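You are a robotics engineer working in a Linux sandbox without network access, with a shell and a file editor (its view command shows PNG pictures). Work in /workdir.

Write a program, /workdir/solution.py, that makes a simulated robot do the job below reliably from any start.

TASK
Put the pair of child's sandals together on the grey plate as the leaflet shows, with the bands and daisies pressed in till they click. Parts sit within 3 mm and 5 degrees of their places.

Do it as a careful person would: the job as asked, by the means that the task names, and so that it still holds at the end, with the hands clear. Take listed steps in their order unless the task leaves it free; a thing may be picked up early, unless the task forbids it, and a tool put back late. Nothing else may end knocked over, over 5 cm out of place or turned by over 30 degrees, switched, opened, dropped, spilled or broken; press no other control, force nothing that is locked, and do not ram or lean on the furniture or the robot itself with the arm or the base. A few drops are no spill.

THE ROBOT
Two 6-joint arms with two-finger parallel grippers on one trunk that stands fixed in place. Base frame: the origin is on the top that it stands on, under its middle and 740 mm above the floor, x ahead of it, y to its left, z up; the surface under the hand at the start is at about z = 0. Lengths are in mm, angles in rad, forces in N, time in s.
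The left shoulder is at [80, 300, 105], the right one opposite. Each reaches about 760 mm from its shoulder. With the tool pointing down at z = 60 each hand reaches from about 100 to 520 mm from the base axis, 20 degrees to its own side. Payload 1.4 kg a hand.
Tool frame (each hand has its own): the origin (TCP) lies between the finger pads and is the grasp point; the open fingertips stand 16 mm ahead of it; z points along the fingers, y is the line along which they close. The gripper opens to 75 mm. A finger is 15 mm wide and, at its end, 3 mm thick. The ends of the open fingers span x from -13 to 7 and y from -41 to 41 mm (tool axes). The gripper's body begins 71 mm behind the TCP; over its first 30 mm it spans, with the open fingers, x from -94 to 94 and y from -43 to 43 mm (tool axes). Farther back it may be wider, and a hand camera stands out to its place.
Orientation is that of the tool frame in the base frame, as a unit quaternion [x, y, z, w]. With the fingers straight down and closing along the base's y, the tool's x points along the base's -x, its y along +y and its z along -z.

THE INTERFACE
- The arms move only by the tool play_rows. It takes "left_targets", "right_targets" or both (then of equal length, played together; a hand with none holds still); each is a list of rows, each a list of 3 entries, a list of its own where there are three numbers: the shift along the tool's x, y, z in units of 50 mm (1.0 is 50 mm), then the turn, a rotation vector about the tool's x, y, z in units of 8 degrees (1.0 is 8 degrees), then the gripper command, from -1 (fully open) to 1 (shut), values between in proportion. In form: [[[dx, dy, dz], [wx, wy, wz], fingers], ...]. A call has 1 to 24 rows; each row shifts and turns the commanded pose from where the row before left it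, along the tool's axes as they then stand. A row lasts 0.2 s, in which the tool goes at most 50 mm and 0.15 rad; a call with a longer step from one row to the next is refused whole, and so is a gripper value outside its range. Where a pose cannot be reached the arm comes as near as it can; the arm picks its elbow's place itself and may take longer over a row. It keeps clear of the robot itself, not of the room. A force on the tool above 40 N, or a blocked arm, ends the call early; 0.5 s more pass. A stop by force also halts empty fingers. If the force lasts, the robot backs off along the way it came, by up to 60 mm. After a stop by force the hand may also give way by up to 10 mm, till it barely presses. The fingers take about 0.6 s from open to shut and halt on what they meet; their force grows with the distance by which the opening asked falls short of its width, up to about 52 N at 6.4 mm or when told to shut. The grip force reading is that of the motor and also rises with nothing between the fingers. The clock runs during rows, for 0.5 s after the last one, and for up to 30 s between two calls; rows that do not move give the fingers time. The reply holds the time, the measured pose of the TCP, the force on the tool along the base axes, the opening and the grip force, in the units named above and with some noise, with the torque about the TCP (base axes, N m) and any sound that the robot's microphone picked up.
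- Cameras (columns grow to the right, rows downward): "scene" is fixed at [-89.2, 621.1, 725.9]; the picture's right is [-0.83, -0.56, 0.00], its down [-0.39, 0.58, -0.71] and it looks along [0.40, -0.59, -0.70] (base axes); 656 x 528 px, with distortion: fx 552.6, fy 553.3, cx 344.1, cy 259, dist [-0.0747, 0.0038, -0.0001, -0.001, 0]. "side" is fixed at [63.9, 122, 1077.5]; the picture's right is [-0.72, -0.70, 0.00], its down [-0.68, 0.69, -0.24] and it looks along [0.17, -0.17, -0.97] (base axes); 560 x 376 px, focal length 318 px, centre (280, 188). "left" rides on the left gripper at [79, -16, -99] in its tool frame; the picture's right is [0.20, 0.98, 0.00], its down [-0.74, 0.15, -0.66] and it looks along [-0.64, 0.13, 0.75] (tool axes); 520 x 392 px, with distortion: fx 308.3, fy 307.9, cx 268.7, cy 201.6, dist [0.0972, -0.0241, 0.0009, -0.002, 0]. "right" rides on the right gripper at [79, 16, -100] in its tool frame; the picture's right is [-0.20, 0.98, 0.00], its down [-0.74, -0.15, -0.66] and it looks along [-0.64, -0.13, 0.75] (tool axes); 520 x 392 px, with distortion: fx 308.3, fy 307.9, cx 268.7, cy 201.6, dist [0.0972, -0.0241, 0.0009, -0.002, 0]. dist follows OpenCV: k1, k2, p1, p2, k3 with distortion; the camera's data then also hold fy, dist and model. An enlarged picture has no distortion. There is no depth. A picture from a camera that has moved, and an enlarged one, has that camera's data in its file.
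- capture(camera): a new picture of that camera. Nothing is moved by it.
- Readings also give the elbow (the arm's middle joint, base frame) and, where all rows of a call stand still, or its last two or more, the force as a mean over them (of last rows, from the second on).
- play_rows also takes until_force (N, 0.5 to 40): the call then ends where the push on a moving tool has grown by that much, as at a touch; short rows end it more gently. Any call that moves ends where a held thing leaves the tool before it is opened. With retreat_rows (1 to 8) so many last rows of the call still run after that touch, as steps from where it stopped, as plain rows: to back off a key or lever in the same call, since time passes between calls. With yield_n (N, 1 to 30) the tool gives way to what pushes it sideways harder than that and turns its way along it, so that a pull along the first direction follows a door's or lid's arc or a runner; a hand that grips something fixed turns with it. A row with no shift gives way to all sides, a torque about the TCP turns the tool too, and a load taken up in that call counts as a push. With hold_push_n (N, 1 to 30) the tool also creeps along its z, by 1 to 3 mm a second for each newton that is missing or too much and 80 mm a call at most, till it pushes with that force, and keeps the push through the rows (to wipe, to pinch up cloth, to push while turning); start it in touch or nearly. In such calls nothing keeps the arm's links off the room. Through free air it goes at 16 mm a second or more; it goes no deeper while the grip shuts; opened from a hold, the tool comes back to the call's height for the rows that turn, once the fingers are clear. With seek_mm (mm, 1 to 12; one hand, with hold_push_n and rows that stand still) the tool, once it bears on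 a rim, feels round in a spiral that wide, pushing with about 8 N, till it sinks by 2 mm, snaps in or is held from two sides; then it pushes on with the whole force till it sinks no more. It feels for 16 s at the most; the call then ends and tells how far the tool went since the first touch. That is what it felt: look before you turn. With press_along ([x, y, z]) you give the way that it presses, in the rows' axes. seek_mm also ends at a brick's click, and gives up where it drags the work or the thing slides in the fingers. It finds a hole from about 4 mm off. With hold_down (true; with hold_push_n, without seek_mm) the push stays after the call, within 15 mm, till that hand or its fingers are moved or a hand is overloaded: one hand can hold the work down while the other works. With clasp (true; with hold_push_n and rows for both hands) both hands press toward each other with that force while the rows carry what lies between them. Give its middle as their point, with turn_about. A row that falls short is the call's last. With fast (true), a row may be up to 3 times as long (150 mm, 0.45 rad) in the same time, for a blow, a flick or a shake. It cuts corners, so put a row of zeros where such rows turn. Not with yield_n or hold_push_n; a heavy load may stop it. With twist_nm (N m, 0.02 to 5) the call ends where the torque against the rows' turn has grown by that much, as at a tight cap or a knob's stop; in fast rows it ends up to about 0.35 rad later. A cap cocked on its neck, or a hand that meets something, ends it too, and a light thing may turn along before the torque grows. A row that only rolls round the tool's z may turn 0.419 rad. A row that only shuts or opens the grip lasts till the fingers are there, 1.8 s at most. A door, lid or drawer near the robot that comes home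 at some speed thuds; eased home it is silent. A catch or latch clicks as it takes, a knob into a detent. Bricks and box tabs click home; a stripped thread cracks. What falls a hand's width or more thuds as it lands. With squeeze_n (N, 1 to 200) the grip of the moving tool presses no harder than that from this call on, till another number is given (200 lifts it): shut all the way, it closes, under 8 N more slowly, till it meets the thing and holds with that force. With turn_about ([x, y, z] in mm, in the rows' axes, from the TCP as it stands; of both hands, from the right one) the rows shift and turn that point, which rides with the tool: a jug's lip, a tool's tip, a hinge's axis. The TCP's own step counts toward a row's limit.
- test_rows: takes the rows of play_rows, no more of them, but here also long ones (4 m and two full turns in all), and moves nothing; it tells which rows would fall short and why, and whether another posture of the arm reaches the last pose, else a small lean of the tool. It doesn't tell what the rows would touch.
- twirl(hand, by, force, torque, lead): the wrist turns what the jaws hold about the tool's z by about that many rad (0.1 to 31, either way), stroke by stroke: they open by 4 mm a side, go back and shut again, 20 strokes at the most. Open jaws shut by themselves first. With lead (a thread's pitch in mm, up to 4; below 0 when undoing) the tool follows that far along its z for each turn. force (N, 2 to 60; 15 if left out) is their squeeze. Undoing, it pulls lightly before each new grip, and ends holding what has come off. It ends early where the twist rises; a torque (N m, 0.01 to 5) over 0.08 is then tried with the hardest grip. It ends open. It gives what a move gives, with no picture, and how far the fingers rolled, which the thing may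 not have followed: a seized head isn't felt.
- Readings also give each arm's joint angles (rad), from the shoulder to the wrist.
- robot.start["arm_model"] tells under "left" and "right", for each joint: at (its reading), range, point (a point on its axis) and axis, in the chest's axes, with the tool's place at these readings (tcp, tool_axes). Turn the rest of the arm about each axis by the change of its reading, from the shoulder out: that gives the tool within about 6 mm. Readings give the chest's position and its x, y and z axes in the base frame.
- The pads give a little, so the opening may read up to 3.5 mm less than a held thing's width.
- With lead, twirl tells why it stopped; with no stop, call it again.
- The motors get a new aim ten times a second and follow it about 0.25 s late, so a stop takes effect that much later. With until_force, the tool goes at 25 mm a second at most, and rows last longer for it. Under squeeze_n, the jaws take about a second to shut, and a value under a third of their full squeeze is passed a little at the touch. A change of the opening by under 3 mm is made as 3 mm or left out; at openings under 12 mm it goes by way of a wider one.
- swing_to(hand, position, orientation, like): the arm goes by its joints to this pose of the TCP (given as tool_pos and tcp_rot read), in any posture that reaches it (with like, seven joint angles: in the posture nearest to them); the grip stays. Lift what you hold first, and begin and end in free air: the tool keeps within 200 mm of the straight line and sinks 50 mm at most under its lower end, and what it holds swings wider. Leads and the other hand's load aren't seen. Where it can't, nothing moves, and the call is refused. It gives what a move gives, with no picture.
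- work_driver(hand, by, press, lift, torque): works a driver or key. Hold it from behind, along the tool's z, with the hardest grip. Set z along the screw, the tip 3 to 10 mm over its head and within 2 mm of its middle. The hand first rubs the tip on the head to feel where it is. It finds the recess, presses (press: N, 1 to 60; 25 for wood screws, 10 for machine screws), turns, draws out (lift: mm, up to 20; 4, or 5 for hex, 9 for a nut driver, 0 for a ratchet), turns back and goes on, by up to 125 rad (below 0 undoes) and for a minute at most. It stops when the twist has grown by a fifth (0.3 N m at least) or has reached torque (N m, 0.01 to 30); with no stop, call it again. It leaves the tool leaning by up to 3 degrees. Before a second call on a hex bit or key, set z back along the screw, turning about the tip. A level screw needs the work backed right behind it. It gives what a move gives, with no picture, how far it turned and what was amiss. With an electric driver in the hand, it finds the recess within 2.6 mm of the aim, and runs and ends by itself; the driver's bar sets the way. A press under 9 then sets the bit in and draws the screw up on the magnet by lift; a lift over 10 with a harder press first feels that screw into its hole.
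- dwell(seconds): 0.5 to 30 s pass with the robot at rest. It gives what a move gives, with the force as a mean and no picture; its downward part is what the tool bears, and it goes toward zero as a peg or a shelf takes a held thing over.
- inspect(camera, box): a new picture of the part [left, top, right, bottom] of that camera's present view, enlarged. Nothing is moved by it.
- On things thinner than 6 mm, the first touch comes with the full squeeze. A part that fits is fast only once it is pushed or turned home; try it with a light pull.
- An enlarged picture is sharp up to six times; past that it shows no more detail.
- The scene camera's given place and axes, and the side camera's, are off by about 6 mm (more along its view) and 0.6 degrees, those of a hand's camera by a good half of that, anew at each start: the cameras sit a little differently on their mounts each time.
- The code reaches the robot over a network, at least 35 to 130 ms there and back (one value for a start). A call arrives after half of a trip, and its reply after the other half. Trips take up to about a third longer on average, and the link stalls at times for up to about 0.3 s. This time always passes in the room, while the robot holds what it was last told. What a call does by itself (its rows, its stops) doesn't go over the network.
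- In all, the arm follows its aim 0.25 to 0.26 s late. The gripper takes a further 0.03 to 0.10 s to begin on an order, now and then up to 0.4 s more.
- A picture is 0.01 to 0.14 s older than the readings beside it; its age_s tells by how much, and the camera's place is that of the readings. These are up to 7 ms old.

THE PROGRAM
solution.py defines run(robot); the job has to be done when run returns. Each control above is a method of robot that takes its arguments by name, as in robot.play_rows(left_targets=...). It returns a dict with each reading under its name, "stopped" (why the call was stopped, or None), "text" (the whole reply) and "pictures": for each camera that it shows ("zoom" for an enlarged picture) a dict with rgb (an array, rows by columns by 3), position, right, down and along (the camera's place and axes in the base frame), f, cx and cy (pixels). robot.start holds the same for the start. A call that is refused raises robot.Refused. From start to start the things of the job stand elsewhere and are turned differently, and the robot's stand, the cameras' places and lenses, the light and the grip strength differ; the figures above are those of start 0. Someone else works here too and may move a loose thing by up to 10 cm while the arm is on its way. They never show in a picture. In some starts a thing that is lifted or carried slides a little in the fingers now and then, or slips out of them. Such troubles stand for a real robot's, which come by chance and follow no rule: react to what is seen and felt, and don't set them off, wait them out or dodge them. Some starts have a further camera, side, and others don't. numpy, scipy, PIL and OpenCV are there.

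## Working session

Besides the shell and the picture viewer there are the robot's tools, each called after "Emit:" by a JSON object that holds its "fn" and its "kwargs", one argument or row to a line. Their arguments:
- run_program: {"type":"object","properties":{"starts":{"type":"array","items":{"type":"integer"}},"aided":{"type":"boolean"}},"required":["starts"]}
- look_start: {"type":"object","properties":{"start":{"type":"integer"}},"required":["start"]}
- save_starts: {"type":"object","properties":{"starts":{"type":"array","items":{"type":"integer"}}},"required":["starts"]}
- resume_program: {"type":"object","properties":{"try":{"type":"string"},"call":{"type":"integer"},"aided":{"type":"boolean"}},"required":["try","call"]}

Start 0 reads:
clock: 0.0
left_tool_pos: [399.3, 296.3, 130.4]
left_tcp_rot: [-0.004, 1.0, -0.004, 0.003]
left_ft_force: [-0.2, -0.3, -0.4]
left_ft_torque: [-0.01, -0.01, 0.0]
left_grip_width: 75.0
left_grip_force: 0.0
left_joint angles: [0.005, 0.433, 0.0, 1.274, 1.428, 1.562, 0.012]
left_elbow: [191.1, 299.1, 345.2]
right_tool_pos: [399.1, -296.6, 130.8]
right_tcp_rot: [0.004, 1.0, 0.004, 0.004]
right_ft_force: [-0.4, 0.1, -1.5]
right_ft_torque: [0.04, -0.03, 0.0]
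right_grip_width: 75.0
right_grip_force: 0.2
right_joint angles: [0.005, 0.433, 0.0, 1.272, 1.431, 1.562, 0.014]
right_elbow: [191.2, -299.4, 345.0]
chest position: [-0.1, 0.0, 105.2]
chest axes: [[1.0, 0.0, 0.0], [0.0, 1.0, 0.0], [0.0, 0.0, 1.0]]
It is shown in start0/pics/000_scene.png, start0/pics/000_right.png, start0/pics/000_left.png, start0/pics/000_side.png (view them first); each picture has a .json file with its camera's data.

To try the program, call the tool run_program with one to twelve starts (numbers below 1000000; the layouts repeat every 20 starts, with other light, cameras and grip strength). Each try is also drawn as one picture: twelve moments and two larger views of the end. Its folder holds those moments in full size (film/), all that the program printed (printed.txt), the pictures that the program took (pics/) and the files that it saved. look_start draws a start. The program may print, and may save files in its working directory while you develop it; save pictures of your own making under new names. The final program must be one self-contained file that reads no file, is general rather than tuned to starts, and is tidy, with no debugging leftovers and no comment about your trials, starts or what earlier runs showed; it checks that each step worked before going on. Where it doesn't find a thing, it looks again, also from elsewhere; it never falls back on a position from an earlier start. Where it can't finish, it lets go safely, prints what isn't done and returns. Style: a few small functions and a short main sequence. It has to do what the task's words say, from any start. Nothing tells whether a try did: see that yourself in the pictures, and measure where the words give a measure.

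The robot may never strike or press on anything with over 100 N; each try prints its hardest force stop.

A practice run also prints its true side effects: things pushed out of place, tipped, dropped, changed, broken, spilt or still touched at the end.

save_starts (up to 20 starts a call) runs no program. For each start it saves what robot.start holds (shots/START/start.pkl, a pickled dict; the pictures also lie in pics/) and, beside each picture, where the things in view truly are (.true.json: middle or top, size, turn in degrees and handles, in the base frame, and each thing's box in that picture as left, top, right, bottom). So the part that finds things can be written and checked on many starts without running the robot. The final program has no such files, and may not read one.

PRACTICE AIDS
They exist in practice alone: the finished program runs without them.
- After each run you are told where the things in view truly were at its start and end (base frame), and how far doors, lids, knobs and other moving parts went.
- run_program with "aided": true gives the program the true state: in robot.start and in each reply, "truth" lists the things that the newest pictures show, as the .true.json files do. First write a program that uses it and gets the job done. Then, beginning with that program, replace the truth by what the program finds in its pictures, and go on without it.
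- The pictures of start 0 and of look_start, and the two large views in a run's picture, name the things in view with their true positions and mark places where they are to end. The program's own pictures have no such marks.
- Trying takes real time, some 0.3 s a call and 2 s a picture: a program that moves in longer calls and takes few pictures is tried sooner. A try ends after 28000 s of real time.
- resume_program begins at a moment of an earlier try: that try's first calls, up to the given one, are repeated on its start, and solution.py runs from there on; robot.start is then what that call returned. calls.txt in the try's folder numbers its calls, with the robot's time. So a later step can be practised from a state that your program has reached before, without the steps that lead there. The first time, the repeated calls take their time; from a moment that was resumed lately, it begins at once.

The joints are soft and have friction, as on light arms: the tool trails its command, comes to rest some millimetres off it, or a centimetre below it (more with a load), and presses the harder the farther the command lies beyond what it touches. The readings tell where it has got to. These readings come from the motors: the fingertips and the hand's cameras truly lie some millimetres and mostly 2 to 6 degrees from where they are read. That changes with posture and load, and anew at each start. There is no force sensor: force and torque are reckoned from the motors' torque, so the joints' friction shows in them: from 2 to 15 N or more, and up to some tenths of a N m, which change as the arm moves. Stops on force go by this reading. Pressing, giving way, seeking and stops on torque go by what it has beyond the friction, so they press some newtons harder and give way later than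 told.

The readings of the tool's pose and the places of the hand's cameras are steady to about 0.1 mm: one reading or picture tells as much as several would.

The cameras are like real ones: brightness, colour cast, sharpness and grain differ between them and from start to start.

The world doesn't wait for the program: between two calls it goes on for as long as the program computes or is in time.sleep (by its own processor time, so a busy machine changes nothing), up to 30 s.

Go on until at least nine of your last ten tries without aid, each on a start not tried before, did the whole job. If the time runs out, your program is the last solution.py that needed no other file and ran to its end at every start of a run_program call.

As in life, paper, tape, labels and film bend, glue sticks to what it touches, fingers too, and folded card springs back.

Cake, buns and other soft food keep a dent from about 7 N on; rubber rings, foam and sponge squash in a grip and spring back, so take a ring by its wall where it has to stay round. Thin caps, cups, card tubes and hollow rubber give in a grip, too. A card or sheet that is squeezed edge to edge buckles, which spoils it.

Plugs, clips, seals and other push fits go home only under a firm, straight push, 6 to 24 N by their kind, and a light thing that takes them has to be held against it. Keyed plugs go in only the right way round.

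```bash
cd /workdir; ls -laR . | head -60; cat start0/pics/*.json; nproc; free -g; python3 -V
```

```text
.:
total 16
drwxr-xr-x  4 agent agent 4096 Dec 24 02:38 .
drwxr-xr-x 22 root  root  4096 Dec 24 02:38 ..
drwxr-xr-x  2 agent agent 4096 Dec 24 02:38 pics
drwxr-xr-x  3 agent agent 4096 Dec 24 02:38 start0

./pics:
total 8
drwxr-xr-x 2 agent agent 4096 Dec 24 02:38 .
drwxr-xr-x 4 agent agent 4096 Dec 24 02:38 ..

./start0:
total 12
drwxr-xr-x 3 agent agent 4096 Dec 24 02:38 .
drwxr-xr-x 4 agent agent 4096 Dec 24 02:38 ..
drwxr-xr-x 2 agent agent 4096 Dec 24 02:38 pics

./start0/pics:
total 1516
drwxr-xr-x 2 agent agent   4096 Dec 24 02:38 .
drwxr-xr-x 3 agent agent   4096 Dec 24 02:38 ..
-rw-r--r-- 1 agent agent    273 Jan  1  1970 000_left.json
-rw-r--r-- 1 agent agent 300305 Jan  1  1970 000_left.png
-rw-r--r-- 1 agent agent    275 Jan  1  1970 000_right.json
-rw-r--r-- 1 agent agent 303744 Jan  1  1970 000_right.png
-rw-r--r-- 1 agent agent    274 Jan  1  1970 000_scene.json
-rw-r--r-- 1 agent agent 549821 Jan  1  1970 000_scene.png
-rw-r--r-- 1 agent agent    195 Jan  1  1970 000_side.json
-rw-r--r-- 1 agent agent 362414 Jan  1  1970 000_side.png
{"position": [319.1, 280.4, 229.1], "right": [-0.2077, 0.9781, -0.0107], "down": [0.733, 0.1629, 0.6604], "along": [0.6477, 0.1293, -0.7508], "f": 308.3, "cx": 268.7, "cy": 201.6, "fy": 307.9, "dist": [0.0972, -0.0241, 0.0009, -0.002, 0], "model": "radial", "age_s": 0.027}{"position": [320.0, -279.8, 229.8], "right": [0.2137, 0.9768, 0.0095], "down": [0.7327, -0.1666, 0.6599], "along": [0.6462, -0.1341, -0.7513], "f": 308.3, "cx": 268.7, "cy": 201.6, "fy": 307.9, "dist": [0.0972, -0.0241, 0.0009, -0.002, 0], "model": "radial", "age_s": 0.055}{"position": [-89.2, 621.1, 725.9], "right": [-0.8297, -0.5582, 0.0], "down": [-0.3935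, 0.5848, -0.7094], "along": [0.396, -0.5885, -0.7048], "f": 552.6, "cx": 344.1, "cy": 259.0, "fy": 553.3, "dist": [-0.0747, 0.0038, -0.0001, -0.001, 0], "model": "radial", "age_s": 0.112}{"position": [63.9, 122.0, 1077.5], "right": [-0.7152, -0.699, 0.0], "down": [-0.6785, 0.6942, -0.2402], "along": [0.1679, -0.1718, -0.9707], "f": 318.0, "cx": 280.0, "cy": 188.0, "age_s": 0.102}2
               total        used        free      shared  buff/cache   available
Mem:               3           0           3           0           0           3
Swap:              0           0           0
Python 3.13.15
```

View /workdir/start0/pics/000_scene.png

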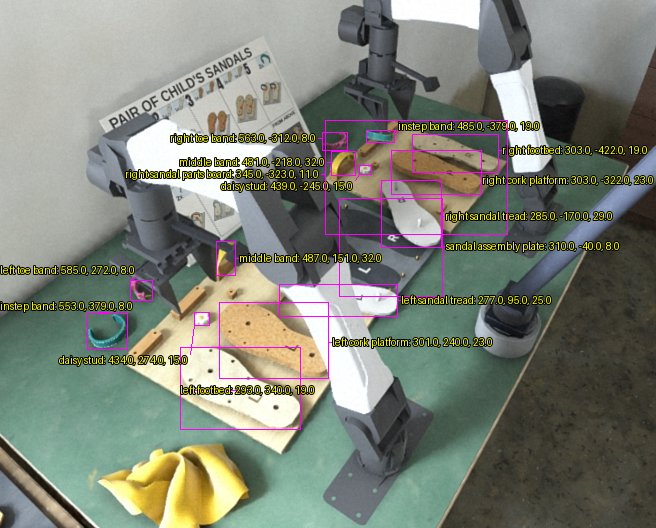

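View /workdir/start0/pics/000_right.png

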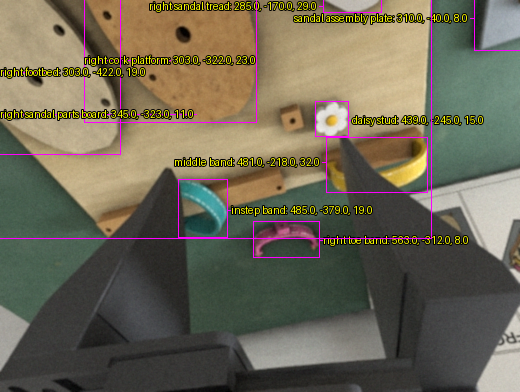

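View /workdir/start0/pics/000_left.png

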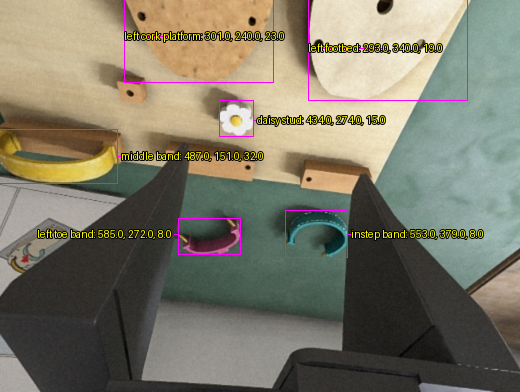

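View /workdir/start0/pics/000_side.png

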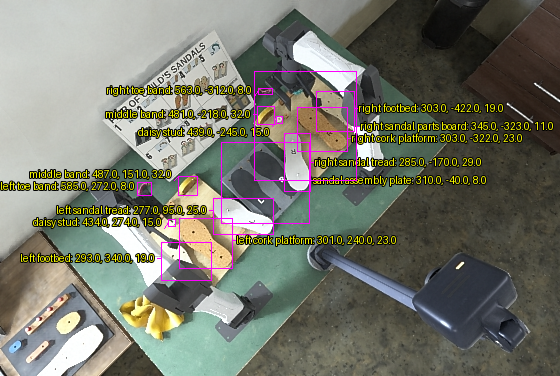

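Emit:
{"fn": "save_starts", "kwargs": {
  "starts": [0,1,2,3,4,5,6,7,8,9,10,11,12,13,14,15,16,17,18,19]
}}

```text
shots/0: start.pkl, pics/000_scene.true.json, pics/000_right.true.json, pics/000_left.true.json, pics/000_side.true.json
shots/1: start.pkl, pics/000_scene.true.json, pics/000_right.true.json, pics/000_left.true.json, pics/000_side.true.json
shots/2: start.pkl, pics/000_scene.true.json, pics/000_right.true.json, pics/000_left.true.json, pics/000_side.true.json
shots/3: start.pkl, pics/000_scene.true.json, pics/000_right.true.json, pics/000_left.true.json, pics/000_side.true.json
shots/4: start.pkl, pics/000_scene.true.json, pics/000_right.true.json, pics/000_left.true.json, pics/000_side.true.json
shots/5: start.pkl, pics/000_scene.true.json, pics/000_right.true.json, pics/000_left.true.json, pics/000_side.true.json
shots/6: start.pkl, pics/000_scene.true.json, pics/000_right.true.json, pics/000_left.true.json, pics/000_side.true.json
shots/7: start.pkl, pics/000_scene.true.json, pics/000_right.true.json, pics/000_left.true.json, pics/000_side.true.json
shots/8: start.pkl, pics/000_scene.true.json, pics/000_right.true.json, pics/000_left.true.json, pics/000_side.true.json
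shots/9: start.pkl, pics/000_scene.true.json, pics/000_right.true.json, pics/000_left.true.json, pics/000_side.true.json
shots/10: start.pkl, pics/000_scene.true.json, pics/000_right.true.json, pics/000_left.true.json, pics/000_side.true.json
shots/11: start.pkl, pics/000_scene.true.json, pics/000_right.true.json, pics/000_left.true.json, pics/000_side.true.json
shots/12: start.pkl, pics/000_scene.true.json, pics/000_right.true.json, pics/000_left.true.json, pics/000_side.true.json
shots/13: start.pkl, pics/000_scene.true.json, pics/000_right.true.json, pics/000_left.true.json, pics/000_side.true.json
shots/14: start.pkl, pics/000_scene.true.json, pics/000_right.true.json, pics/000_left.true.json, pics/000_side.true.json
shots/15: start.pkl, pics/000_scene.true.json, pics/000_right.true.json, pics/000_left.true.json, pics/000_side.true.json
shots/16: start.pkl, pics/000_scene.true.json, pics/000_right.true.json, pics/000_left.true.json, pics/000_side.true.json
shots/17: start.pkl, pics/000_scene.true.json, pics/000_right.true.json, pics/000_left.true.json, pics/000_side.true.json
shots/18: start.pkl, pics/000_scene.true.json, pics/000_right.true.json, pics/000_left.true.json, pics/000_side.true.json
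shots/19: start.pkl, pics/000_scene.true.json, pics/000_right.true.json, pics/000_left.true.json, pics/000_side.true.json
```

```bash
cd /workdir; ls -la shots/0 shots/0/pics; cat shots/0/pics/000_scene.true.json; echo; cat shots/0/pics/000_left.true.json; python3 -c "
import pickle
d=pickle.load(open('shots/0/start.pkl','rb'))
for k,v in d.items():
    if k=='pictures':
        for c,p in v.items(): print(c,{a:(b.shape if hasattr(b,'shape') else b) for a,b in p.items()})
    else: print(k,v)
"; pip list 2>/dev/null
```

```text
shots/0:
total 2844
drwxr-xr-x  3 agent agent    4096 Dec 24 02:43 .
drwxr-xr-x 22 agent agent    4096 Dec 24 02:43 ..
drwxr-xr-x  2 agent agent    4096 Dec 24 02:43 pics
-rw-r--r--  1 agent agent 2899195 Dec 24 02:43 start.pkl

shots/0/pics:
total 1532
drwxr-xr-x 2 agent agent   4096 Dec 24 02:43 .
drwxr-xr-x 3 agent agent   4096 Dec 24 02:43 ..
-rw-r--r-- 1 agent agent    273 Jan  1  1970 000_left.json
-rw-r--r-- 1 agent agent 311544 Jan  1  1970 000_left.png
-rw-r--r-- 1 agent agent   2458 Jan  1  1970 000_left.true.json
-rw-r--r-- 1 agent agent    275 Jan  1  1970 000_right.json
-rw-r--r-- 1 agent agent 305728 Jan  1  1970 000_right.png
-rw-r--r-- 1 agent agent   2543 Jan  1  1970 000_right.true.json
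-rw-r--r-- 1 agent agent    274 Jan  1  1970 000_scene.json
-rw-r--r-- 1 agent agent 549372 Jan  1  1970 000_scene.png
-rw-r--r-- 1 agent agent   2751 Jan  1  1970 000_scene.true.json
-rw-r--r-- 1 agent agent    195 Jan  1  1970 000_side.json
-rw-r--r-- 1 agent agent 348938 Jan  1  1970 000_side.png
-rw-r--r-- 1 agent agent   2690 Jan  1  1970 000_side.true.json
{"time_s": 0.0, "things": [{"name": "sandal assembly plate", "centre": [310.0, -40.0, 8.0], "size": [200.0, 236.0, 16.0], "yaw": -90.0, "tilt": 0, "foot_top_z": [0.0, 16.0], "box": [339, 198, 442, 296]}, {"name": "left sandal tread", "centre": [277.0, 95.0, 25.0], "size": [210.0, 80.0, 25.0], "yaw": 23.0, "tilt": 3, "foot_top_z": [7.0, 43.0], "box": [279, 284, 397, 316]}, {"name": "left cork platform", "centre": [301.0, 240.0, 23.0], "size": [210.0, 80.0, 14.0], "yaw": 5.0, "tilt": 0, "foot_top_z": [16.0, 30.0], "box": [219, 302, 328, 378]}, {"name": "left footbed", "centre": [293.0, 340.0, 19.0], "size": [210.0, 80.0, 5.0], "yaw": 5.0, "tilt": 0, "foot_top_z": [16.0, 21.0], "box": [180, 347, 300, 429]}, {"name": "right sandal tread", "centre": [285.0, -170.0, 29.0], "size": [210.0, 80.0, 25.0], "yaw": 142.0, "tilt": 0, "foot_top_z": [16.0, 41.0], "box": [381, 180, 441, 247]}, {"name": "right cork platform", "centre": [303.0, -322.0, 23.0], "size": [210.0, 80.0, 14.0], "yaw": 0.0, "tilt": 0, "foot_top_z": [16.0, 30.0], "box": [391, 150, 481, 194]}, {"name": "right footbed", "centre": [303.0, -422.0, 19.0], "size": [210.0, 80.0, 5.0], "yaw": 0.0, "tilt": 0, "foot_top_z": [16.0, 21.0], "box": [412, 134, 498, 172]}, {"name": "instep band", "centre": [553.0, 379.0, 8.0], "size": [16.0, 60.0, 60.0], "yaw": -93.0, "tilt": 90, "foot_top_z": [0.0, 16.0], "box": [87, 313, 127, 349]}, {"name": "middle band", "centre": [487.0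, 151.0, 32.0], "size": [16.0, 74.0, 44.0], "yaw": 5.0, "tilt": 0, "foot_top_z": [10.0, 55.0], "box": [216, 241, 235, 275]}, {"name": "left toe band", "centre": [585.0, 272.0, 8.0], "size": [24.0, 67.0, 42.0], "yaw": 119.0, "tilt": 91, "foot_top_z": [-9.0, 25.0], "box": [130, 280, 152, 300]}, {"name": "daisy stud", "centre": [434.0, 274.0, 15.0], "size": [24.0, 24.0, 14.0], "yaw": -36.0, "tilt": 0, "foot_top_z": [8.0, 22.0], "box": [194, 312, 209, 325]}, {"name": "instep band", "centre": [485.0, -379.0, 19.0], "size": [16.0, 60.0, 60.0], "yaw": -74.0, "tilt": 66, "foot_top_z": [-5.0, 44.0], "box": [366, 130, 394, 142]}, {"name": "middle band", "centre": [481.0, -218.0, 32.0], "size": [16.0, 74.0, 44.0], "yaw": 0.0, "tilt": 0, "foot_top_z": [10.0, 55.0], "box": [331, 151, 355, 175]}, {"name": "right toe band", "centre": [563.0, -312.0, 8.0], "size": [24.0, 67.0, 42.0], "yaw": 92.0, "tilt": 91, "foot_top_z": [-9.0, 25.0], "box": [322, 132, 347, 150]}, {"name": "daisy stud", "centre": [439.0, -245.0, 15.0], "size": [24.0, 24.0, 14.0], "yaw": -131.0, "tilt": 0, "foot_top_z": [8.0, 22.0], "box": [359, 165, 371, 174]}, {"name": "right sandal parts board", "centre": [345.0, -323.0, 11.0], "size": [300.0, 310.0, 22.0], "yaw": -90.0, "tilt": 0, "foot_top_z": [0.0, 22.0], "box": [325, 120, 507, 234]}]}
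{"time_s": 0.0, "things": [{"name": "sandal assembly plate", "centre": [310.0, -40.0, 8.0], "size": [200.0, 236.0, 16.0], "yaw": -90.0, "tilt": 0, "foot_top_z": [0.0, 16.0]}, {"name": "left sandal tread", "centre": [277.0, 95.0, 25.0], "size": [210.0, 80.0, 25.0], "yaw": 23.0, "tilt": 3, "foot_top_z": [7.0, 43.0]}, {"name": "left cork platform", "centre": [301.0, 240.0, 23.0], "size": [210.0, 80.0, 14.0], "yaw": 5.0, "tilt": 0, "foot_top_z": [16.0, 30.0], "box": [124, -4, 273, 82]}, {"name": "left footbed", "centre": [293.0, 340.0, 19.0], "size": [210.0, 80.0, 5.0], "yaw": 5.0, "tilt": 0, "foot_top_z": [16.0, 21.0], "box": [308, -5, 467, 100]}, {"name": "right sandal tread", "centre": [285.0, -170.0, 29.0], "size": [210.0, 80.0, 25.0], "yaw": 142.0, "tilt": 0, "foot_top_z": [16.0, 41.0]}, {"name": "right cork platform", "centre": [303.0, -322.0, 23.0], "size": [210.0, 80.0, 14.0], "yaw": 0.0, "tilt": 0, "foot_top_z": [16.0, 30.0]}, {"name": "right footbed", "centre": [303.0, -422.0, 19.0], "size": [210.0, 80.0, 5.0], "yaw": 0.0, "tilt": 0, "foot_top_z": [16.0, 21.0]}, {"name": "instep band", "centre": [553.0, 379.0, 8.0], "size": [16.0, 60.0, 60.0], "yaw": -93.0, "tilt": 90, "foot_top_z": [0.0, 16.0], "box": [285, 210, 347, 257]}, {"name": "middle band", "centre": [487.0, 151.0, 32.0], "size": [16.0, 74.0, 44.0], "yaw": 5.0, "tilt": 0, "foot_top_z": [10.0, 55.0], "box": [-9, 129, 117, 183]}, {"name": "left toe band", "centre": [585.0, 272.0, 8.0], "size": [24.0, 67.0, 42.0], "yaw": 119.0, "tilt": 91, "foot_top_z": [-9.0, 25.0], "box": [178, 218, 240, 254]}, {"name": "daisy stud", "centre": [434.0, 274.0, 15.0], "size": [24.0, 24.0, 14.0], "yaw": -36.0, "tilt": 0, "foot_top_z": [8.0, 22.0], "box": [219, 100, 253, 136]}, {"name": "instep band", "centre": [485.0, -379.0, 19.0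], "size": [16.0, 60.0, 60.0], "yaw": -74.0, "tilt": 66, "foot_top_z": [-5.0, 44.0]}, {"name": "middle band", "centre": [481.0, -218.0, 32.0], "size": [16.0, 74.0, 44.0], "yaw": 0.0, "tilt": 0, "foot_top_z": [10.0, 55.0]}, {"name": "right toe band", "centre": [563.0, -312.0, 8.0], "size": [24.0, 67.0, 42.0], "yaw": 92.0, "tilt": 91, "foot_top_z": [-9.0, 25.0]}, {"name": "daisy stud", "centre": [439.0, -245.0, 15.0], "size": [24.0, 24.0, 14.0], "yaw": -131.0, "tilt": 0, "foot_top_z": [8.0, 22.0]}, {"name": "right sandal parts board", "centre": [345.0, -323.0, 11.0], "size": [300.0, 310.0, 22.0], "yaw": -90.0, "tilt": 0, "foot_top_z": [0.0, 22.0]}]}stopped None
text clock: 0.0
left_tool_pos: [399.3, 296.3, 130.4]
left_tcp_rot: [-0.004, 1.0, -0.004, 0.003]
left_ft_force: [-0.2, -0.3, -0.4]
left_ft_torque: [-0.01, -0.01, 0.0]
left_grip_width: 75.0
left_grip_force: 0.0
left_joint angles: [0.005, 0.433, 0.0, 1.274, 1.428, 1.562, 0.012]
left_elbow: [191.1, 299.1, 345.2]
right_tool_pos: [399.1, -296.6, 130.8]
right_tcp_rot: [0.004, 1.0, 0.004, 0.004]
right_ft_force: [-0.4, 0.1, -1.5]
right_ft_torque: [0.04, -0.03, 0.0]
right_grip_width: 75.0
right_grip_force: 0.2
right_joint angles: [0.005, 0.433, 0.0, 1.272, 1.431, 1.562, 0.014]
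right_elbow: [191.2, -299.4, 345.0]
chest position: [-0.1, 0.0, 105.2]
chest axes: [[1.0, 0.0, 0.0], [0.0, 1.0, 0.0], [0.0, 0.0, 1.0]]
clock 0.0
left_tool_pos [399.3, 296.3, 130.4]
left_tcp_rot [-0.004, 1.0, -0.004, 0.003]
left_ft_force [-0.2, -0.3, -0.4]
left_ft_torque [-0.01, -0.01, 0.0]
left_grip_width 75.0
left_grip_force 0.0
left_joint angles [0.005, 0.433, 0.0, 1.274, 1.428, 1.562, 0.012]
left_elbow [191.1, 299.1, 345.2]
right_tool_pos [399.1, -296.6, 130.8]
right_tcp_rot [0.004, 1.0, 0.004, 0.004]
right_ft_force [-0.4, 0.1, -1.5]
right_ft_torque [0.04, -0.03, 0.0]
right_grip_width 75.0
right_grip_force 0.2
right_joint angles [0.005, 0.433, 0.0, 1.272, 1.431, 1.562, 0.014]
right_elbow [191.2, -299.4, 345.0]
chest position [-0.1, 0.0, 105.2]
chest axes [[1.0, 0.0, 0.0], [0.0, 1.0, 0.0], [0.0, 0.0, 1.0]]
scene {'position': (3,), 'right': (3,), 'down': (3,), 'along': (3,), 'f': 552.6, 'cx': 344.1, 'cy': 259.0, 'fy': 553.3, 'dist': (5,), 'model': 'radial', 'age_s': 0.112, 'rgb': (528, 656, 3)}
right {'position': (3,), 'right': (3,), 'down': (3,), 'along': (3,), 'f': 308.3, 'cx': 268.7, 'cy': 201.6, 'fy': 307.9, 'dist': (5,), 'model': 'radial', 'age_s': 0.055, 'rgb': (392, 520, 3)}
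left {'position': (3,), 'right': (3,), 'down': (3,), 'along': (3,), 'f': 308.3, 'cx': 268.7, 'cy': 201.6, 'fy': 307.9, 'dist': (5,), 'model': 'radial', 'age_s': 0.027, 'rgb': (392, 520, 3)}
side {'position': (3,), 'right': (3,), 'down': (3,), 'along': (3,), 'f': 318.0, 'cx': 280.0, 'cy': 188.0, 'age_s': 0.102, 'rgb': (376, 560, 3)}
arm_model {'left': {'at': [0.00506, 0.43214, 0.0, 1.27392, 1.42768, 1.56155, 0.01169], 'range': [[-2.58309, 3.01942], [-1.53589, 2.05949], [0.0, 0.0], [0.03491, 3.05433], [-1.53589, 1.53589], [0.03491, 3.10669], [-2.05949, 2.05949]], 'point': [[60.0, 300.0, -40.9], [80.0, 299.9, 0.0], [80.0, 299.9, 0.0], [190.6, 299.3, 239.8], [441.4, 298.0, 266.2], [481.5, 297.9, 192.5], [442.3, 297.7, 156.9]], 'axis': [[0.0, 0.0, -1.0], [0.0051, 1.0, 0.0], [0.0, 0.0, 0.0], [0.0051, 1.0, 0.0], [0.0051, 1.0, 0.0], [1.0, -0.0051, 0.0078], [-0.0077, 0.0093, 0.9999]], 'slides': [False, False, False, False, False, False, False], 'tcp': [399.3, 296.2, 25.5], 'tool_axes': [[-1.0, -0.0065, -0.0077], [-0.0065, 0.9999, -0.0094], [0.0077, -0.0093, -0.9999]]}, 'right': {'at': [0.00454, 0.43302, 0.0, 1.27182, 1.43047, 1.56259, 0.01379], 'range': [[-2.58309, 3.01942], [-1.53589, 2.05949], [0.0, 0.0], [0.03491, 3.05433], [-1.53589, 1.53589], [0.03491, 3.10669], [-2.05949, 2.05949]], 'point': [[60.0, -300.0, -40.9], [80.0, -299.9, 0.0], [80.0, -299.9, 0.0], [190.8, -299.4, 239.7], [441.6, -298.3, 266.4], [481.6, -298.1, 192.6], [442.3, -298.0, 157.1]], 'axis': [[0.0, 0.0, 1.0], [-0.0045, 1.0, 0.0], [0.0, 0.0, 0.0], [-0.0045, 1.0, 0.0], [-0.0045, 1.0, 0.0], [-1.0, -0.0045, -0.0063], [0.0062, 0.0083, -0.9999]], 'slides': [False, False, False, False, False, False, False], 'tcp': [399.1, -296.5, 25.8], 'tool_axes': [[-0.9999, 0.0093, -0.0061], [0.0093, 0.9999, 0.0083], [0.0062,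 0.0083, -0.9999]]}}
```

```bash
cd /workdir; python3 -c "
import json,glob
for s in range(20):
    seen={}
    for c in ['scene','side','left','right']:
        try: d=json.load(open(f'shots/{s}/pics/000_{c}.true.json'))
        except: continue
        for t in d['things']:
            seen[(t['name'],tuple(t['centre']))]=t
    print('--',s)
    for k,t in seen.items():
        print('  %-26s'%t['name'],t['centre'],t['size'],t['yaw'],t['tilt'],t['foot_top_z'], {a:b for a,b in t.items() if a not in ('name','centre','size','yaw','tilt','foot_top_z','box')} or '')
" | head -200; python3 -c "import numpy, scipy, cv2, PIL; print(numpy.__version__, scipy.__version__, cv2.__version__, PIL.__version__)"; python3 -c "import matplotlib" ; python3 -c "import torch"; which gcc g++ cc
```

```text
-- 0
  sandal assembly plate      [310.0, -40.0, 8.0] [200.0, 236.0, 16.0] -90.0 0 [0.0, 16.0] 
  left sandal tread          [277.0, 95.0, 25.0] [210.0, 80.0, 25.0] 23.0 3 [7.0, 43.0] 
  left cork platform         [301.0, 240.0, 23.0] [210.0, 80.0, 14.0] 5.0 0 [16.0, 30.0] 
  left footbed               [293.0, 340.0, 19.0] [210.0, 80.0, 5.0] 5.0 0 [16.0, 21.0] 
  right sandal tread         [285.0, -170.0, 29.0] [210.0, 80.0, 25.0] 142.0 0 [16.0, 41.0] 
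  right cork platform        [303.0, -322.0, 23.0] [210.0, 80.0, 14.0] 0.0 0 [16.0, 30.0] 
  right footbed              [303.0, -422.0, 19.0] [210.0, 80.0, 5.0] 0.0 0 [16.0, 21.0] 
  instep band                [553.0, 379.0, 8.0] [16.0, 60.0, 60.0] -93.0 90 [0.0, 16.0] 
  middle band                [487.0, 151.0, 32.0] [16.0, 74.0, 44.0] 5.0 0 [10.0, 55.0] 
  left toe band              [585.0, 272.0, 8.0] [24.0, 67.0, 42.0] 119.0 91 [-9.0, 25.0] 
  daisy stud                 [434.0, 274.0, 15.0] [24.0, 24.0, 14.0] -36.0 0 [8.0, 22.0] 
  instep band                [485.0, -379.0, 19.0] [16.0, 60.0, 60.0] -74.0 66 [-5.0, 44.0] 
  middle band                [481.0, -218.0, 32.0] [16.0, 74.0, 44.0] 0.0 0 [10.0, 55.0] 
  right toe band             [563.0, -312.0, 8.0] [24.0, 67.0, 42.0] 92.0 91 [-9.0, 25.0] 
  daisy stud                 [439.0, -245.0, 15.0] [24.0, 24.0, 14.0] -131.0 0 [8.0, 22.0] 
  right sandal parts board   [345.0, -323.0, 11.0] [300.0, 310.0, 22.0] -90.0 0 [0.0, 22.0] 
-- 1
  sandal assembly plate      [287.0, 30.0, 8.0] [200.0, 236.0, 16.0] -86.0 0 [0.0, 16.0] 
  left sandal tread          [273.0, 207.0, 29.0] [210.0, 80.0, 25.0] 0.0 0 [16.0, 41.0] 
  left cork platform         [273.0, 307.0, 23.0] [210.0, 80.0, 14.0] 0.0 0 [16.0, 30.0] 
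  left footbed               [273.0, 407.0, 19.0] [210.0, 80.0, 5.0] 0.0 0 [16.0, 21.0] 
  right sandal tread         [273.0, -157.0, 29.0] [210.0, 80.0, 25.0] 0.0 0 [16.0, 41.0] 
  right cork platform        [273.0, -257.0, 23.0] [210.0, 80.0, 14.0] 0.0 0 [16.0, 30.0] 
  right footbed              [273.0, -357.0, 19.0] [210.0, 80.0, 5.0] 0.0 0 [16.0, 21.0] 
  instep band                [457.0, 396.0, 19.0] [16.0, 60.0, 60.0] -76.0 67 [-5.0, 43.0] 
  middle band                [451.0, 203.0, 32.0] [16.0, 74.0, 44.0] 0.0 0 [10.0, 55.0] 
  left toe band              [515.0, 290.0, 8.0] [24.0, 67.0, 42.0] 169.0 91 [-9.0, 25.0] 
  daisy stud                 [423.0, 291.0, 15.0] [24.0, 24.0, 14.0] 108.0 0 [8.0, 22.0] 
  instep band                [440.0, -454.0, 8.0] [16.0, 60.0, 60.0] 74.0 90 [0.0, 16.0] 
  middle band                [451.0, -153.0, 32.0] [16.0, 74.0, 44.0] 0.0 0 [10.0, 55.0] 
  right toe band             [451.0, -263.0, 31.0] [24.0, 67.0, 42.0] 0.0 0 [10.0, 52.0] 
  daisy stud                 [408.0, -157.0, 15.0] [24.0, 24.0, 14.0] 69.0 0 [8.0, 22.0] 
  left sandal parts board    [315.0, 308.0, 11.0] [300.0, 310.0, 22.0] -90.0 0 [0.0, 22.0] 
-- 2
  sandal assembly plate      [252.0, 9.0, 8.0] [200.0, 236.0, 16.0] -89.0 0 [0.0, 16.0] 
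  left sandal tread          [255.0, 208.0, 29.0] [210.0, 80.0, 25.0] -3.0 0 [16.0, 41.0] 
  left cork platform         [260.0, 308.0, 23.0] [210.0, 80.0, 14.0] -3.0 0 [16.0, 30.0] 
  left footbed               [265.0, 408.0, 19.0] [210.0, 80.0, 5.0] -3.0 0 [16.0, 21.0] 
  right sandal tread         [316.0, -103.0, 28.0] [210.0, 80.0, 25.0] 7.0 4 [7.0, 49.0] 
  right cork platform        [273.0, -257.0, 23.0] [210.0, 80.0, 14.0] 0.0 0 [16.0, 30.0] 
  right footbed              [273.0, -357.0, 19.0] [210.0, 80.0, 5.0] 0.0 0 [16.0, 21.0] 
  instep band                [452.0, 440.0, 14.0] [16.0, 60.0, 60.0] -135.0 102 [-1.0, 29.0] 
  middle band                [494.0, 277.0, 8.0] [16.0, 74.0, 44.0] -147.0 90 [0.0, 16.0] 
  left toe band              [438.0, 305.0, 31.0] [24.0, 67.0, 42.0] -3.0 0 [10.0, 52.0] 
  daisy stud                 [419.0, 392.0, 15.0] [24.0, 24.0, 14.0] 42.0 0 [8.0, 22.0] 
  instep band                [503.0, -331.0, 9.0] [16.0, 60.0, 60.0] -171.0 91 [0.0, 17.0] 
  middle band                [494.0, -439.0, 8.0] [16.0, 74.0, 44.0] -53.0 90 [0.0, 16.0] 
  right toe band             [451.0, -263.0, 31.0] [24.0, 67.0, 42.0] 0.0 0 [10.0, 52.0] 
  daisy stud                 [409.0, -235.0, 15.0] [24.0, 24.0, 14.0] 159.0 0 [8.0, 22.0] 
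  left sandal parts board    [302.0, 307.0, 11.0] [300.0, 310.0, 22.0] -93.0 0 [0.0, 22.0] 
-- 3
  sandal assembly plate      [311.0, 77.0, 8.0] [200.0, 236.0, 16.0] -87.0 0 [0.0, 16.0] 
  left sandal tread          [235.0, 227.0, 25.0] [210.0, 80.0, 25.0] -17.0 10 [2.0, 48.0] 
  left cork platform         [323.0, 357.0, 23.0] [210.0, 80.0, 14.0] 0.0 0 [16.0, 30.0] 
  left footbed               [323.0, 457.0, 19.0] [210.0, 80.0, 5.0] 0.0 0 [16.0, 21.0] 
  right sandal tread         [282.0, -75.0, 27.0] [210.0, 80.0, 25.0] 18.0 4 [7.0, 46.0] 
  right cork platform        [321.0, -207.0, 23.0] [210.0, 80.0, 14.0] 0.0 0 [16.0, 30.0] 
  right footbed              [321.0, -307.0, 19.0] [210.0, 80.0, 5.0] 0.0 0 [16.0, 21.0] 
  instep band                [533.0, 436.0, 13.0] [16.0, 60.0, 60.0] -152.0 96 [-2.0, 27.0] 
  middle band                [501.0, 253.0, 32.0] [16.0, 74.0, 44.0] 0.0 0 [10.0, 55.0] 
  left toe band              [507.0, 352.0, 20.0] [24.0, 67.0, 42.0] -77.0 42 [-5.0, 45.0] 
  daisy stud                 [450.0, 308.0, 21.0] [24.0, 24.0, 14.0] -90.0 0 [15.0, 28.0] 
  instep band                [520.0, -395.0, 8.0] [16.0, 60.0, 60.0] 123.0 90 [0.0, 16.0] 
  middle band                [499.0, -102.0, 32.0] [16.0, 74.0, 44.0] 0.0 0 [10.0, 55.0] 
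  right toe band             [499.0, -212.0, 31.0] [24.0, 67.0, 42.0] 0.0 0 [10.0, 52.0] 
  daisy stud                 [455.0, -248.0, 15.0] [24.0, 24.0, 14.0] 154.0 0 [8.0, 22.0] 
  left sandal parts board    [365.0, 358.0, 11.0] [300.0, 310.0, 22.0] -90.0 0 [0.0, 22.0] 
-- 4
  sandal assembly plate      [280.0, -25.0, 8.0] [200.0, 236.0, 16.0] -90.0 0 [0.0, 16.0] 
  left sandal tread          [205.0, 102.0, 25.0] [210.0, 80.0, 25.0] 149.0 7 [6.0, 44.0] 
  left cork platform         [273.0, 251.0, 23.0] [210.0, 80.0, 14.0] 0.0 0 [16.0, 30.0] 
  left footbed               [274.0, 351.0, 19.0] [210.0, 80.0, 5.0] 0.0 0 [16.0, 21.0] 
  right sandal tread         [304.0, -161.0, 26.0] [210.0, 80.0, 25.0] 173.0 7 [7.0, 45.0] 
  right cork platform        [273.0, -307.0, 23.0] [210.0, 80.0, 14.0] 0.0 0 [16.0, 30.0] 
  right footbed              [273.0, -407.0, 19.0] [210.0, 80.0, 5.0] 0.0 0 [16.0, 21.0] 
  instep band                [480.0, 411.0, 8.0] [16.0, 60.0, 60.0] 42.0 90 [0.0, 16.0] 
  middle band                [451.0, 145.0, 32.0] [16.0, 74.0, 44.0] 0.0 0 [10.0, 55.0] 
  left toe band              [451.0, 255.0, 31.0] [24.0, 67.0, 42.0] 0.0 0 [10.0, 52.0] 
  daisy stud                 [388.0, 167.0, 15.0] [24.0, 24.0, 14.0] 93.0 0 [8.0, 22.0] 
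  instep band                [451.0, -418.0, 40.0] [16.0, 60.0, 60.0] 0.0 0 [10.0, 70.0] 
  middle band                [451.0, -203.0, 32.0] [16.0, 74.0, 44.0] 0.0 0 [10.0, 55.0] 
  right toe band             [412.0, -328.0, 16.0] [24.0, 67.0, 42.0] -64.0 91 [-1.0, 33.0] 
  daisy stud                 [409.0, -443.0, 15.0] [24.0, 24.0, 14.0] -144.0 0 [8.0, 22.0] 
  right sandal parts board   [315.0, -308.0, 11.0] [300.0, 310.0, 22.0] -90.0 0 [0.0, 22.0] 
-- 5
  sandal assembly plate      [267.0, -71.0, 8.0] [200.0, 236.0, 16.0] -89.0 0 [0.0, 16.0] 
  left sandal tread          [188.0, 54.0, 25.0] [210.0, 80.0, 25.0] 35.0 7 [6.0, 43.0] 
  left cork platform         [257.0, 211.0, 23.0] [210.0, 80.0, 14.0] 1.0 0 [16.0, 30.0] 
  left footbed               [256.0, 311.0, 19.0] [210.0, 80.0, 5.0] 1.0 0 [16.0, 21.0] 
  right sandal tread         [296.0, -215.0, 25.0] [210.0, 80.0, 25.0] 7.0 7 [8.0, 43.0] 
  right cork platform        [274.0, -365.0, 23.0] [210.0, 80.0, 14.0] 1.0 0 [16.0, 30.0] 
  right footbed              [275.0, -465.0, 19.0] [210.0, 80.0, 5.0] 1.0 0 [16.0, 21.0] 
  instep band                [407.0, 365.0, 13.0] [16.0, 60.0, 60.0] -132.0 90 [0.0, 26.0] 
  middle band                [436.0, 109.0, 32.0] [16.0, 74.0, 44.0] 1.0 0 [10.0, 55.0] 
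  left toe band              [545.0, 198.0, 8.0] [24.0, 67.0, 42.0] 82.0 91 [-9.0, 25.0] 
  daisy stud                 [348.0, 69.0, 15.0] [24.0, 24.0, 14.0] -19.0 0 [8.0, 22.0] 
  instep band                [463.0, -466.0, 20.0] [16.0, 60.0, 60.0] -19.0 84 [-2.0, 42.0] 
  middle band                [450.0, -258.0, 32.0] [16.0, 74.0, 44.0] 1.0 0 [10.0, 55.0] 
  right toe band             [453.0, -415.0, 15.0] [24.0, 67.0, 42.0] -40.0 80 [-2.0, 33.0] 
  daisy stud                 [394.0, -294.0, 15.0] [24.0, 24.0, 14.0] 7.0 0 [8.0, 22.0] 
  right sandal parts board   [316.0, -365.0, 11.0] [300.0, 310.0, 22.0] -89.0 0 [0.0, 22.0] 
-- 6
  sandal assembly plate      [327.0, -9.0, 8.0] [200.0, 236.0, 16.0] -90.0 0 [0.0, 16.0] 
  left sandal tread          [319.0, 192.0, 29.0] [210.0, 80.0, 25.0] 1.0 0 [16.0, 41.0] 
  left cork platform         [317.0, 292.0, 23.0] [210.0, 80.0, 14.0] 1.0 0 [16.0, 30.0] 
  left footbed               [314.0, 392.0, 19.0] [210.0, 80.0, 5.0] 1.0 0 [16.0, 21.0] 
  right sandal tread         [292.0, -130.0, 26.0] [210.0, 80.0, 25.0] -143.0 4 [7.0, 44.0] 
  right cork platform        [320.0, -291.0, 23.0] [210.0, 80.0, 14.0] 0.0 0 [16.0, 30.0] 
  right footbed              [320.0, -391.0, 19.0] [210.0, 80.0, 5.0] 0.0 0 [16.0, 21.0] 
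  instep band                [500.0, 422.0, 23.0] [16.0, 60.0, 60.0] 68.0 75 [4.0, 42.0] 
  middle band                [582.0, 305.0, 8.0] [16.0, 74.0, 44.0] 63.0 90 [0.0, 16.0] 
  left toe band              [494.0, 302.0, 31.0] [24.0, 67.0, 42.0] 1.0 0 [10.0, 52.0] 
  daisy stud                 [471.0, 196.0, 15.0] [24.0, 24.0, 14.0] 120.0 0 [8.0, 22.0] 
  instep band                [463.0, -355.0, 16.0] [16.0, 60.0, 60.0] 59.0 90 [8.0, 24.0] 
  middle band                [498.0, -187.0, 32.0] [16.0, 74.0, 44.0] 0.0 0 [10.0, 55.0] 
  right toe band             [498.0, -297.0, 31.0] [24.0, 67.0, 42.0] 0.0 0 [10.0, 52.0] 
  daisy stud                 [447.0, -242.0, 21.0] [24.0, 24.0, 14.0] -90.0 0 [15.0, 28.0] 
  left sandal parts board    [359.0, 293.0, 11.0] [300.0, 310.0, 22.0] -89.0 0 [0.0, 22.0] 
-- 7
  sandal assembly plate      [303.0, 61.0, 8.0] [200.0, 236.0, 16.0] -90.0 0 [0.0, 16.0] 
  left sandal tread          [323.0, 257.0, 29.0] [210.0, 80.0, 25.0] 0.0 0 [16.0, 41.0] 
  left cork platform         [323.0, 357.0, 23.0] [210.0, 80.0, 14.0] 0.0 0 [16.0, 30.0] 
  left footbed               [323.0, 457.0, 19.0] [210.0, 80.0, 5.0] 0.0 0 [16.0, 21.0] 
  right sandal tread         [238.0, -68.0, 24.0] [210.0, 80.0, 25.0] -16.0 8 [6.0, 43.0] 
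  right cork platform        [313.0, -216.0, 23.0] [210.0, 80.0, 14.0] 1.0 0 [16.0, 30.0] 
  right footbed              [315.0, -316.0, 19.0] [210.0, 80.0, 5.0] 1.0 0 [16.0, 21.0] 
  instep band                [578.0, 465.0, 8.0] [16.0, 60.0, 60.0] 160.0 90 [0.0, 16.0] 
  middle band                [467.0, 203.0, 13.0] [16.0, 74.0, 44.0] -50.0 84 [-1.0, 28.0] 
  left toe band              [585.0, 358.0, 8.0] [24.0, 67.0, 42.0] 26.0 91 [-9.0, 25.0] 
  daisy stud                 [453.0, 384.0, 15.0] [24.0, 24.0, 14.0] 178.0 0 [8.0, 22.0] 
  instep band                [493.0, -322.0, 40.0] [16.0, 60.0, 60.0] 1.0 0 [10.0, 70.0] 
  middle band                [488.0, -107.0, 32.0] [16.0, 74.0, 44.0] 1.0 0 [10.0, 55.0] 
  right toe band             [491.0, -217.0, 31.0] [24.0, 67.0, 42.0] 1.0 0 [10.0, 52.0] 
  daisy stud                 [446.0, -231.0, 15.0] [24.0, 24.0, 14.0] 105.0 0 [8.0, 22.0] 
  left sandal parts board    [365.0, 358.0, 11.0] [300.0, 310.0, 22.0] -90.0 0 [0.0, 22.0] 
-- 8
  sandal assembly plate      [259.0, -20.0, 8.0] [200.0, 236.0, 16.0] -90.0 0 [0.0, 16.0] 
  left sandal tread          [270.0, 160.0, 29.0] [210.0, 80.0, 25.0] 0.0 0 [16.0, 41.0] 
  left cork platform         [271.0, 260.0, 23.0] [210.0, 80.0, 14.0] 0.0 0 [16.0, 30.0] 
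  left footbed               [272.0, 360.0, 19.0] [210.0, 80.0, 5.0] 0.0 0 [16.0, 21.0] 
  right sandal tread         [273.0, -207.0, 29.0] [210.0, 80.0, 25.0] 0.0 0 [16.0, 41.0] 
  right cork platform        [273.0, -307.0, 23.0] [210.0, 80.0, 14.0] 0.0 0 [16.0, 30.0] 
  right footbed              [273.0, -407.0, 19.0] [210.0, 80.0, 5.0] 0.0 0 [16.0, 21.0] 
  instep band                [513.0, 361.0, 8.0] [16.0, 60.0, 60.0] -152.0 90 [0.0, 16.0] 
  middle band                [412.0, 20.0, 8.0] [16.0, 74.0, 44.0] 3.0 90 [0.0, 16.0] 
  left toe band              [517.0, 260.0, 8.0] [24.0, 67.0, 42.0] 15.0 91 [-9.0, 25.0] 
  daisy stud                 [410.0, 117.0, 15.0] [24.0, 24.0, 14.0] 54.0 0 [8.0, 22.0] 
  instep band                [459.0, -439.0, 19.0] [16.0, 60.0, 60.0] 105.0 71 [-5.0, 44.0] 
  middle band                [451.0, -203.0, 32.0] [16.0, 74.0, 44.0] 0.0 0 [10.0, 55.0] 
  right toe band             [451.0, -313.0, 31.0] [24.0, 67.0, 42.0] 0.0 0 [10.0, 52.0] 
  daisy stud                 [411.0, -170.0, 15.0] [24.0, 24.0, 14.0] 117.0 0 [8.0, 22.0] 
  right sandal parts board   [315.0, -308.0, 11.0] [300.0, 310.0, 22.0] -90.0 0 [0.0, 22.0] 
-- 9
  sandal assembly plate      [264.0, 24.0, 8.0] [200.0, 236.0, 16.0] -96.0 0 [0.0, 16.0] 
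  left sandal tread          [273.0, 207.0, 29.0] [210.0, 80.0, 25.0] 0.0 0 [16.0, 41.0] 
  left cork platform         [273.0, 307.0, 23.0] [210.0, 80.0, 14.0] 0.0 0 [16.0, 30.0] 
  left footbed               [273.0, 407.0, 19.0] [210.0, 80.0, 5.0] 0.0 0 [16.0, 21.0] 
  right sandal tread         [179.0, -113.0, 21.0] [210.0, 80.0, 25.0] -155.0 0 [8.0, 33.0] 
  right cork platform        [260.0, -272.0, 23.0] [210.0, 80.0, 14.0] 3.0 0 [16.0, 30.0] 
  right footbed              [264.0, -372.0, 19.0] [210.0, 80.0, 5.0] 3.0 0 [16.0, 21.0] 
  instep band                [513.0, 432.0, 8.0] [16.0, 60.0, 60.0] -23.0 90 [0.0, 16.0] 
  middle band                [443.0, 257.0, 30.0] [16.0, 74.0, 44.0] -95.0 177 [6.0, 54.0] 
  left toe band              [495.0, 335.0, 8.0] [24.0, 67.0, 42.0] 78.0 91 [-9.0, 25.0] 
  daisy stud                 [429.0, 138.0, 12.0] [24.0, 24.0, 14.0] 177.0 90 [-5.0, 29.0] 
  instep band                [442.0, -375.0, 40.0] [16.0, 60.0, 60.0] 3.0 0 [10.0, 70.0] 
  middle band                [433.0, -160.0, 32.0] [16.0, 74.0, 44.0] 3.0 0 [10.0, 55.0] 
  right toe band             [438.0, -270.0, 31.0] [24.0, 67.0, 42.0] 3.0 0 [10.0, 52.0] 
  daisy stud                 [386.0, -180.0, 15.0] [24.0, 24.0, 14.0] -80.0 0 [8.0, 22.0] 
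  left sandal parts board    [315.0, 308.0, 11.0] [300.0, 310.0, 22.0] -90.0 0 [0.0, 22.0] 
-- 10
  sandal assembly plate      [330.0, -75.0, 8.0] [200.0, 236.0, 16.0] -90.0 0 [0.0, 16.0] 
  left sandal tread          [275.0, 54.0, 26.0] [210.0, 80.0, 25.0] 42.0 5 [7.0, 46.0] 
  left cork platform         [323.0, 207.0, 23.0] [210.0, 80.0, 14.0] 0.0 0 [16.0, 30.0] 
  left footbed               [323.0, 307.0, 19.0] [210.0, 80.0, 5.0] 0.0 0 [16.0, 21.0] 
  right sandal tread         [269.0, -236.0, 26.0] [210.0, 80.0, 25.0] -179.0 12 [3.0, 49.0] 
  right cork platform        [317.0, -365.0, 23.0] [210.0, 80.0, 14.0] 3.0 0 [16.0, 30.0] 
  right footbed              [322.0, -465.0, 19.0] [210.0, 80.0, 5.0] 3.0 0 [16.0, 21.0] 
  instep band                [478.0, 372.0, 13.0] [16.0, 60.0, 60.0] -114.0 96 [-2.0, 27.0] 
  middle band                [501.0, 103.0, 32.0] [16.0, 74.0, 44.0] 0.0 0 [10.0, 55.0] 
  left toe band              [546.0, 220.0, 25.0] [24.0, 67.0, 42.0] 86.0 8 [-1.0, 50.0] 
  daisy stud                 [462.0, 93.0, 15.0] [24.0, 24.0, 14.0] -29.0 0 [8.0, 22.0] 
  instep band                [553.0, -469.0, 8.0] [16.0, 60.0, 60.0] -166.0 91 [0.0, 17.0] 
  middle band                [490.0, -252.0, 32.0] [16.0, 74.0, 44.0] 3.0 0 [10.0, 55.0] 
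  right toe band             [495.0, -362.0, 31.0] [24.0, 67.0, 42.0] 3.0 0 [10.0, 52.0] 
  daisy stud                 [453.0, -300.0, 17.0] [24.0, 24.0, 14.0] -92.0 43 [2.0, 32.0] 
  right sandal parts board   [359.0, -363.0, 11.0] [300.0, 310.0, 22.0] -87.0 0 [0.0, 22.0] 
-- 11
  sandal assembly plate      [280.0, 25.0, 8.0] [200.0, 236.0, 16.0] -90.0 0 [0.0, 16.0] 
  left sandal tread          [238.0, 200.0, 29.0] [210.0, 80.0, 25.0] 4.0 0 [16.0, 41.0] 
  left cork platform         [273.0, 307.0, 23.0] [210.0, 80.0, 14.0] 0.0 0 [16.0, 30.0] 
  left footbed               [273.0, 407.0, 19.0] [210.0, 80.0, 5.0] 0.0 0 [16.0, 21.0] 
  right sandal tread         [286.0, -135.0, 26.0] [210.0, 80.0, 25.0] 6.0 17 [2.0, 50.0] 
  right cork platform        [262.0, -271.0, 23.0] [210.0, 80.0, 14.0] 6.0 0 [16.0, 30.0] 
  right footbed              [271.0, -370.0, 19.0] [210.0, 80.0, 5.0] 6.0 0 [16.0, 21.0] 
  instep band                [469.0, 457.0, 9.0] [16.0, 60.0, 60.0] -135.0 92 [0.0, 18.0] 
  middle band                [503.0, 278.0, 8.0] [16.0, 74.0, 44.0] 41.0 90 [0.0, 16.0] 
  left toe band              [451.0, 313.0, 31.0] [24.0, 67.0, 42.0] 0.0 0 [10.0, 52.0] 
  daisy stud                 [399.0, 152.0, 7.0] [24.0, 24.0, 14.0] -155.0 27 [-7.0, 20.0] 
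  instep band                [508.0, -333.0, 30.0] [16.0, 60.0, 60.0] -98.0 175 [-3.0, 62.0] 
2.3.5 1.16.1 4.12.0 12.3.0Traceback (most recent call last):
  File "<string>", line 12, in <module>
    print('  %-26s'%t['name'],t['centre'],t['size'],t['yaw'],t['tilt'],t['foot_top_z'], {a:b for a,b in t.items() if a not in ('name','centre','size','yaw','tilt','foot_top_z','box')} or '')
                                          ~^^^^^^^^
KeyError: 'size'
Traceback (most recent call last):
  File "<string>", line 1, in <module>
    import matplotlib
ModuleNotFoundError: No module named 'matplotlib'
Traceback (most recent call last):
  File "<string>", line 1, in <module>
    import torch
ModuleNotFoundError: No module named 'torch'
which: no gcc in (/usr/local/sbin:/usr/local/bin:/usr/sbin:/usr/bin:/sbin:/bin)
which: no g++ in (/usr/local/sbin:/usr/local/bin:/usr/sbin:/usr/bin:/sbin:/bin)
which: no cc in (/usr/local/sbin:/usr/local/bin:/usr/sbin:/usr/bin:/sbin:/bin)
```

Emit:
{"fn": "look_start", "kwargs": {
  "start": 1
}}

```text
clock: 0.0
left_tool_pos: [400.1, 296.4, 130.6]
left_tcp_rot: [-0.004, 1.0, -0.005, 0.004]
left_ft_force: [-0.3, -1.1, 0.0]
left_ft_torque: [-0.03, -0.01, -0.01]
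left_grip_width: 75.0
left_grip_force: 0.1
left_joint angles: [0.005, 0.435, 0.0, 1.271, 1.428, 1.562, 0.014]
left_elbow: [191.0, 299.0, 344.9]
right_tool_pos: [399.7, -297.0, 130.5]
right_tcp_rot: [0.003, 1.0, 0.004, 0.004]
right_ft_force: [-0.9, -0.1, 0.0]
right_ft_torque: [0.01, -0.02, -0.01]
right_grip_width: 75.0
right_grip_force: 0.1
right_joint angles: [0.003, 0.435, 0.0, 1.271, 1.429, 1.564, 0.01]
right_elbow: [191.0, -300.0, 344.0]
chest position: [-0.0, -0.1, 104.9]
chest axes: [[1.0, 0.0, 0.0], [0.0, 1.0, 0.0], [0.0, 0.0, 1.0]]
pictures: runs/002_start1/pics/000_scene.png, runs/002_start1/pics/000_right.png, runs/002_start1/pics/000_left.png, runs/002_start1/pics/000_side.png
```

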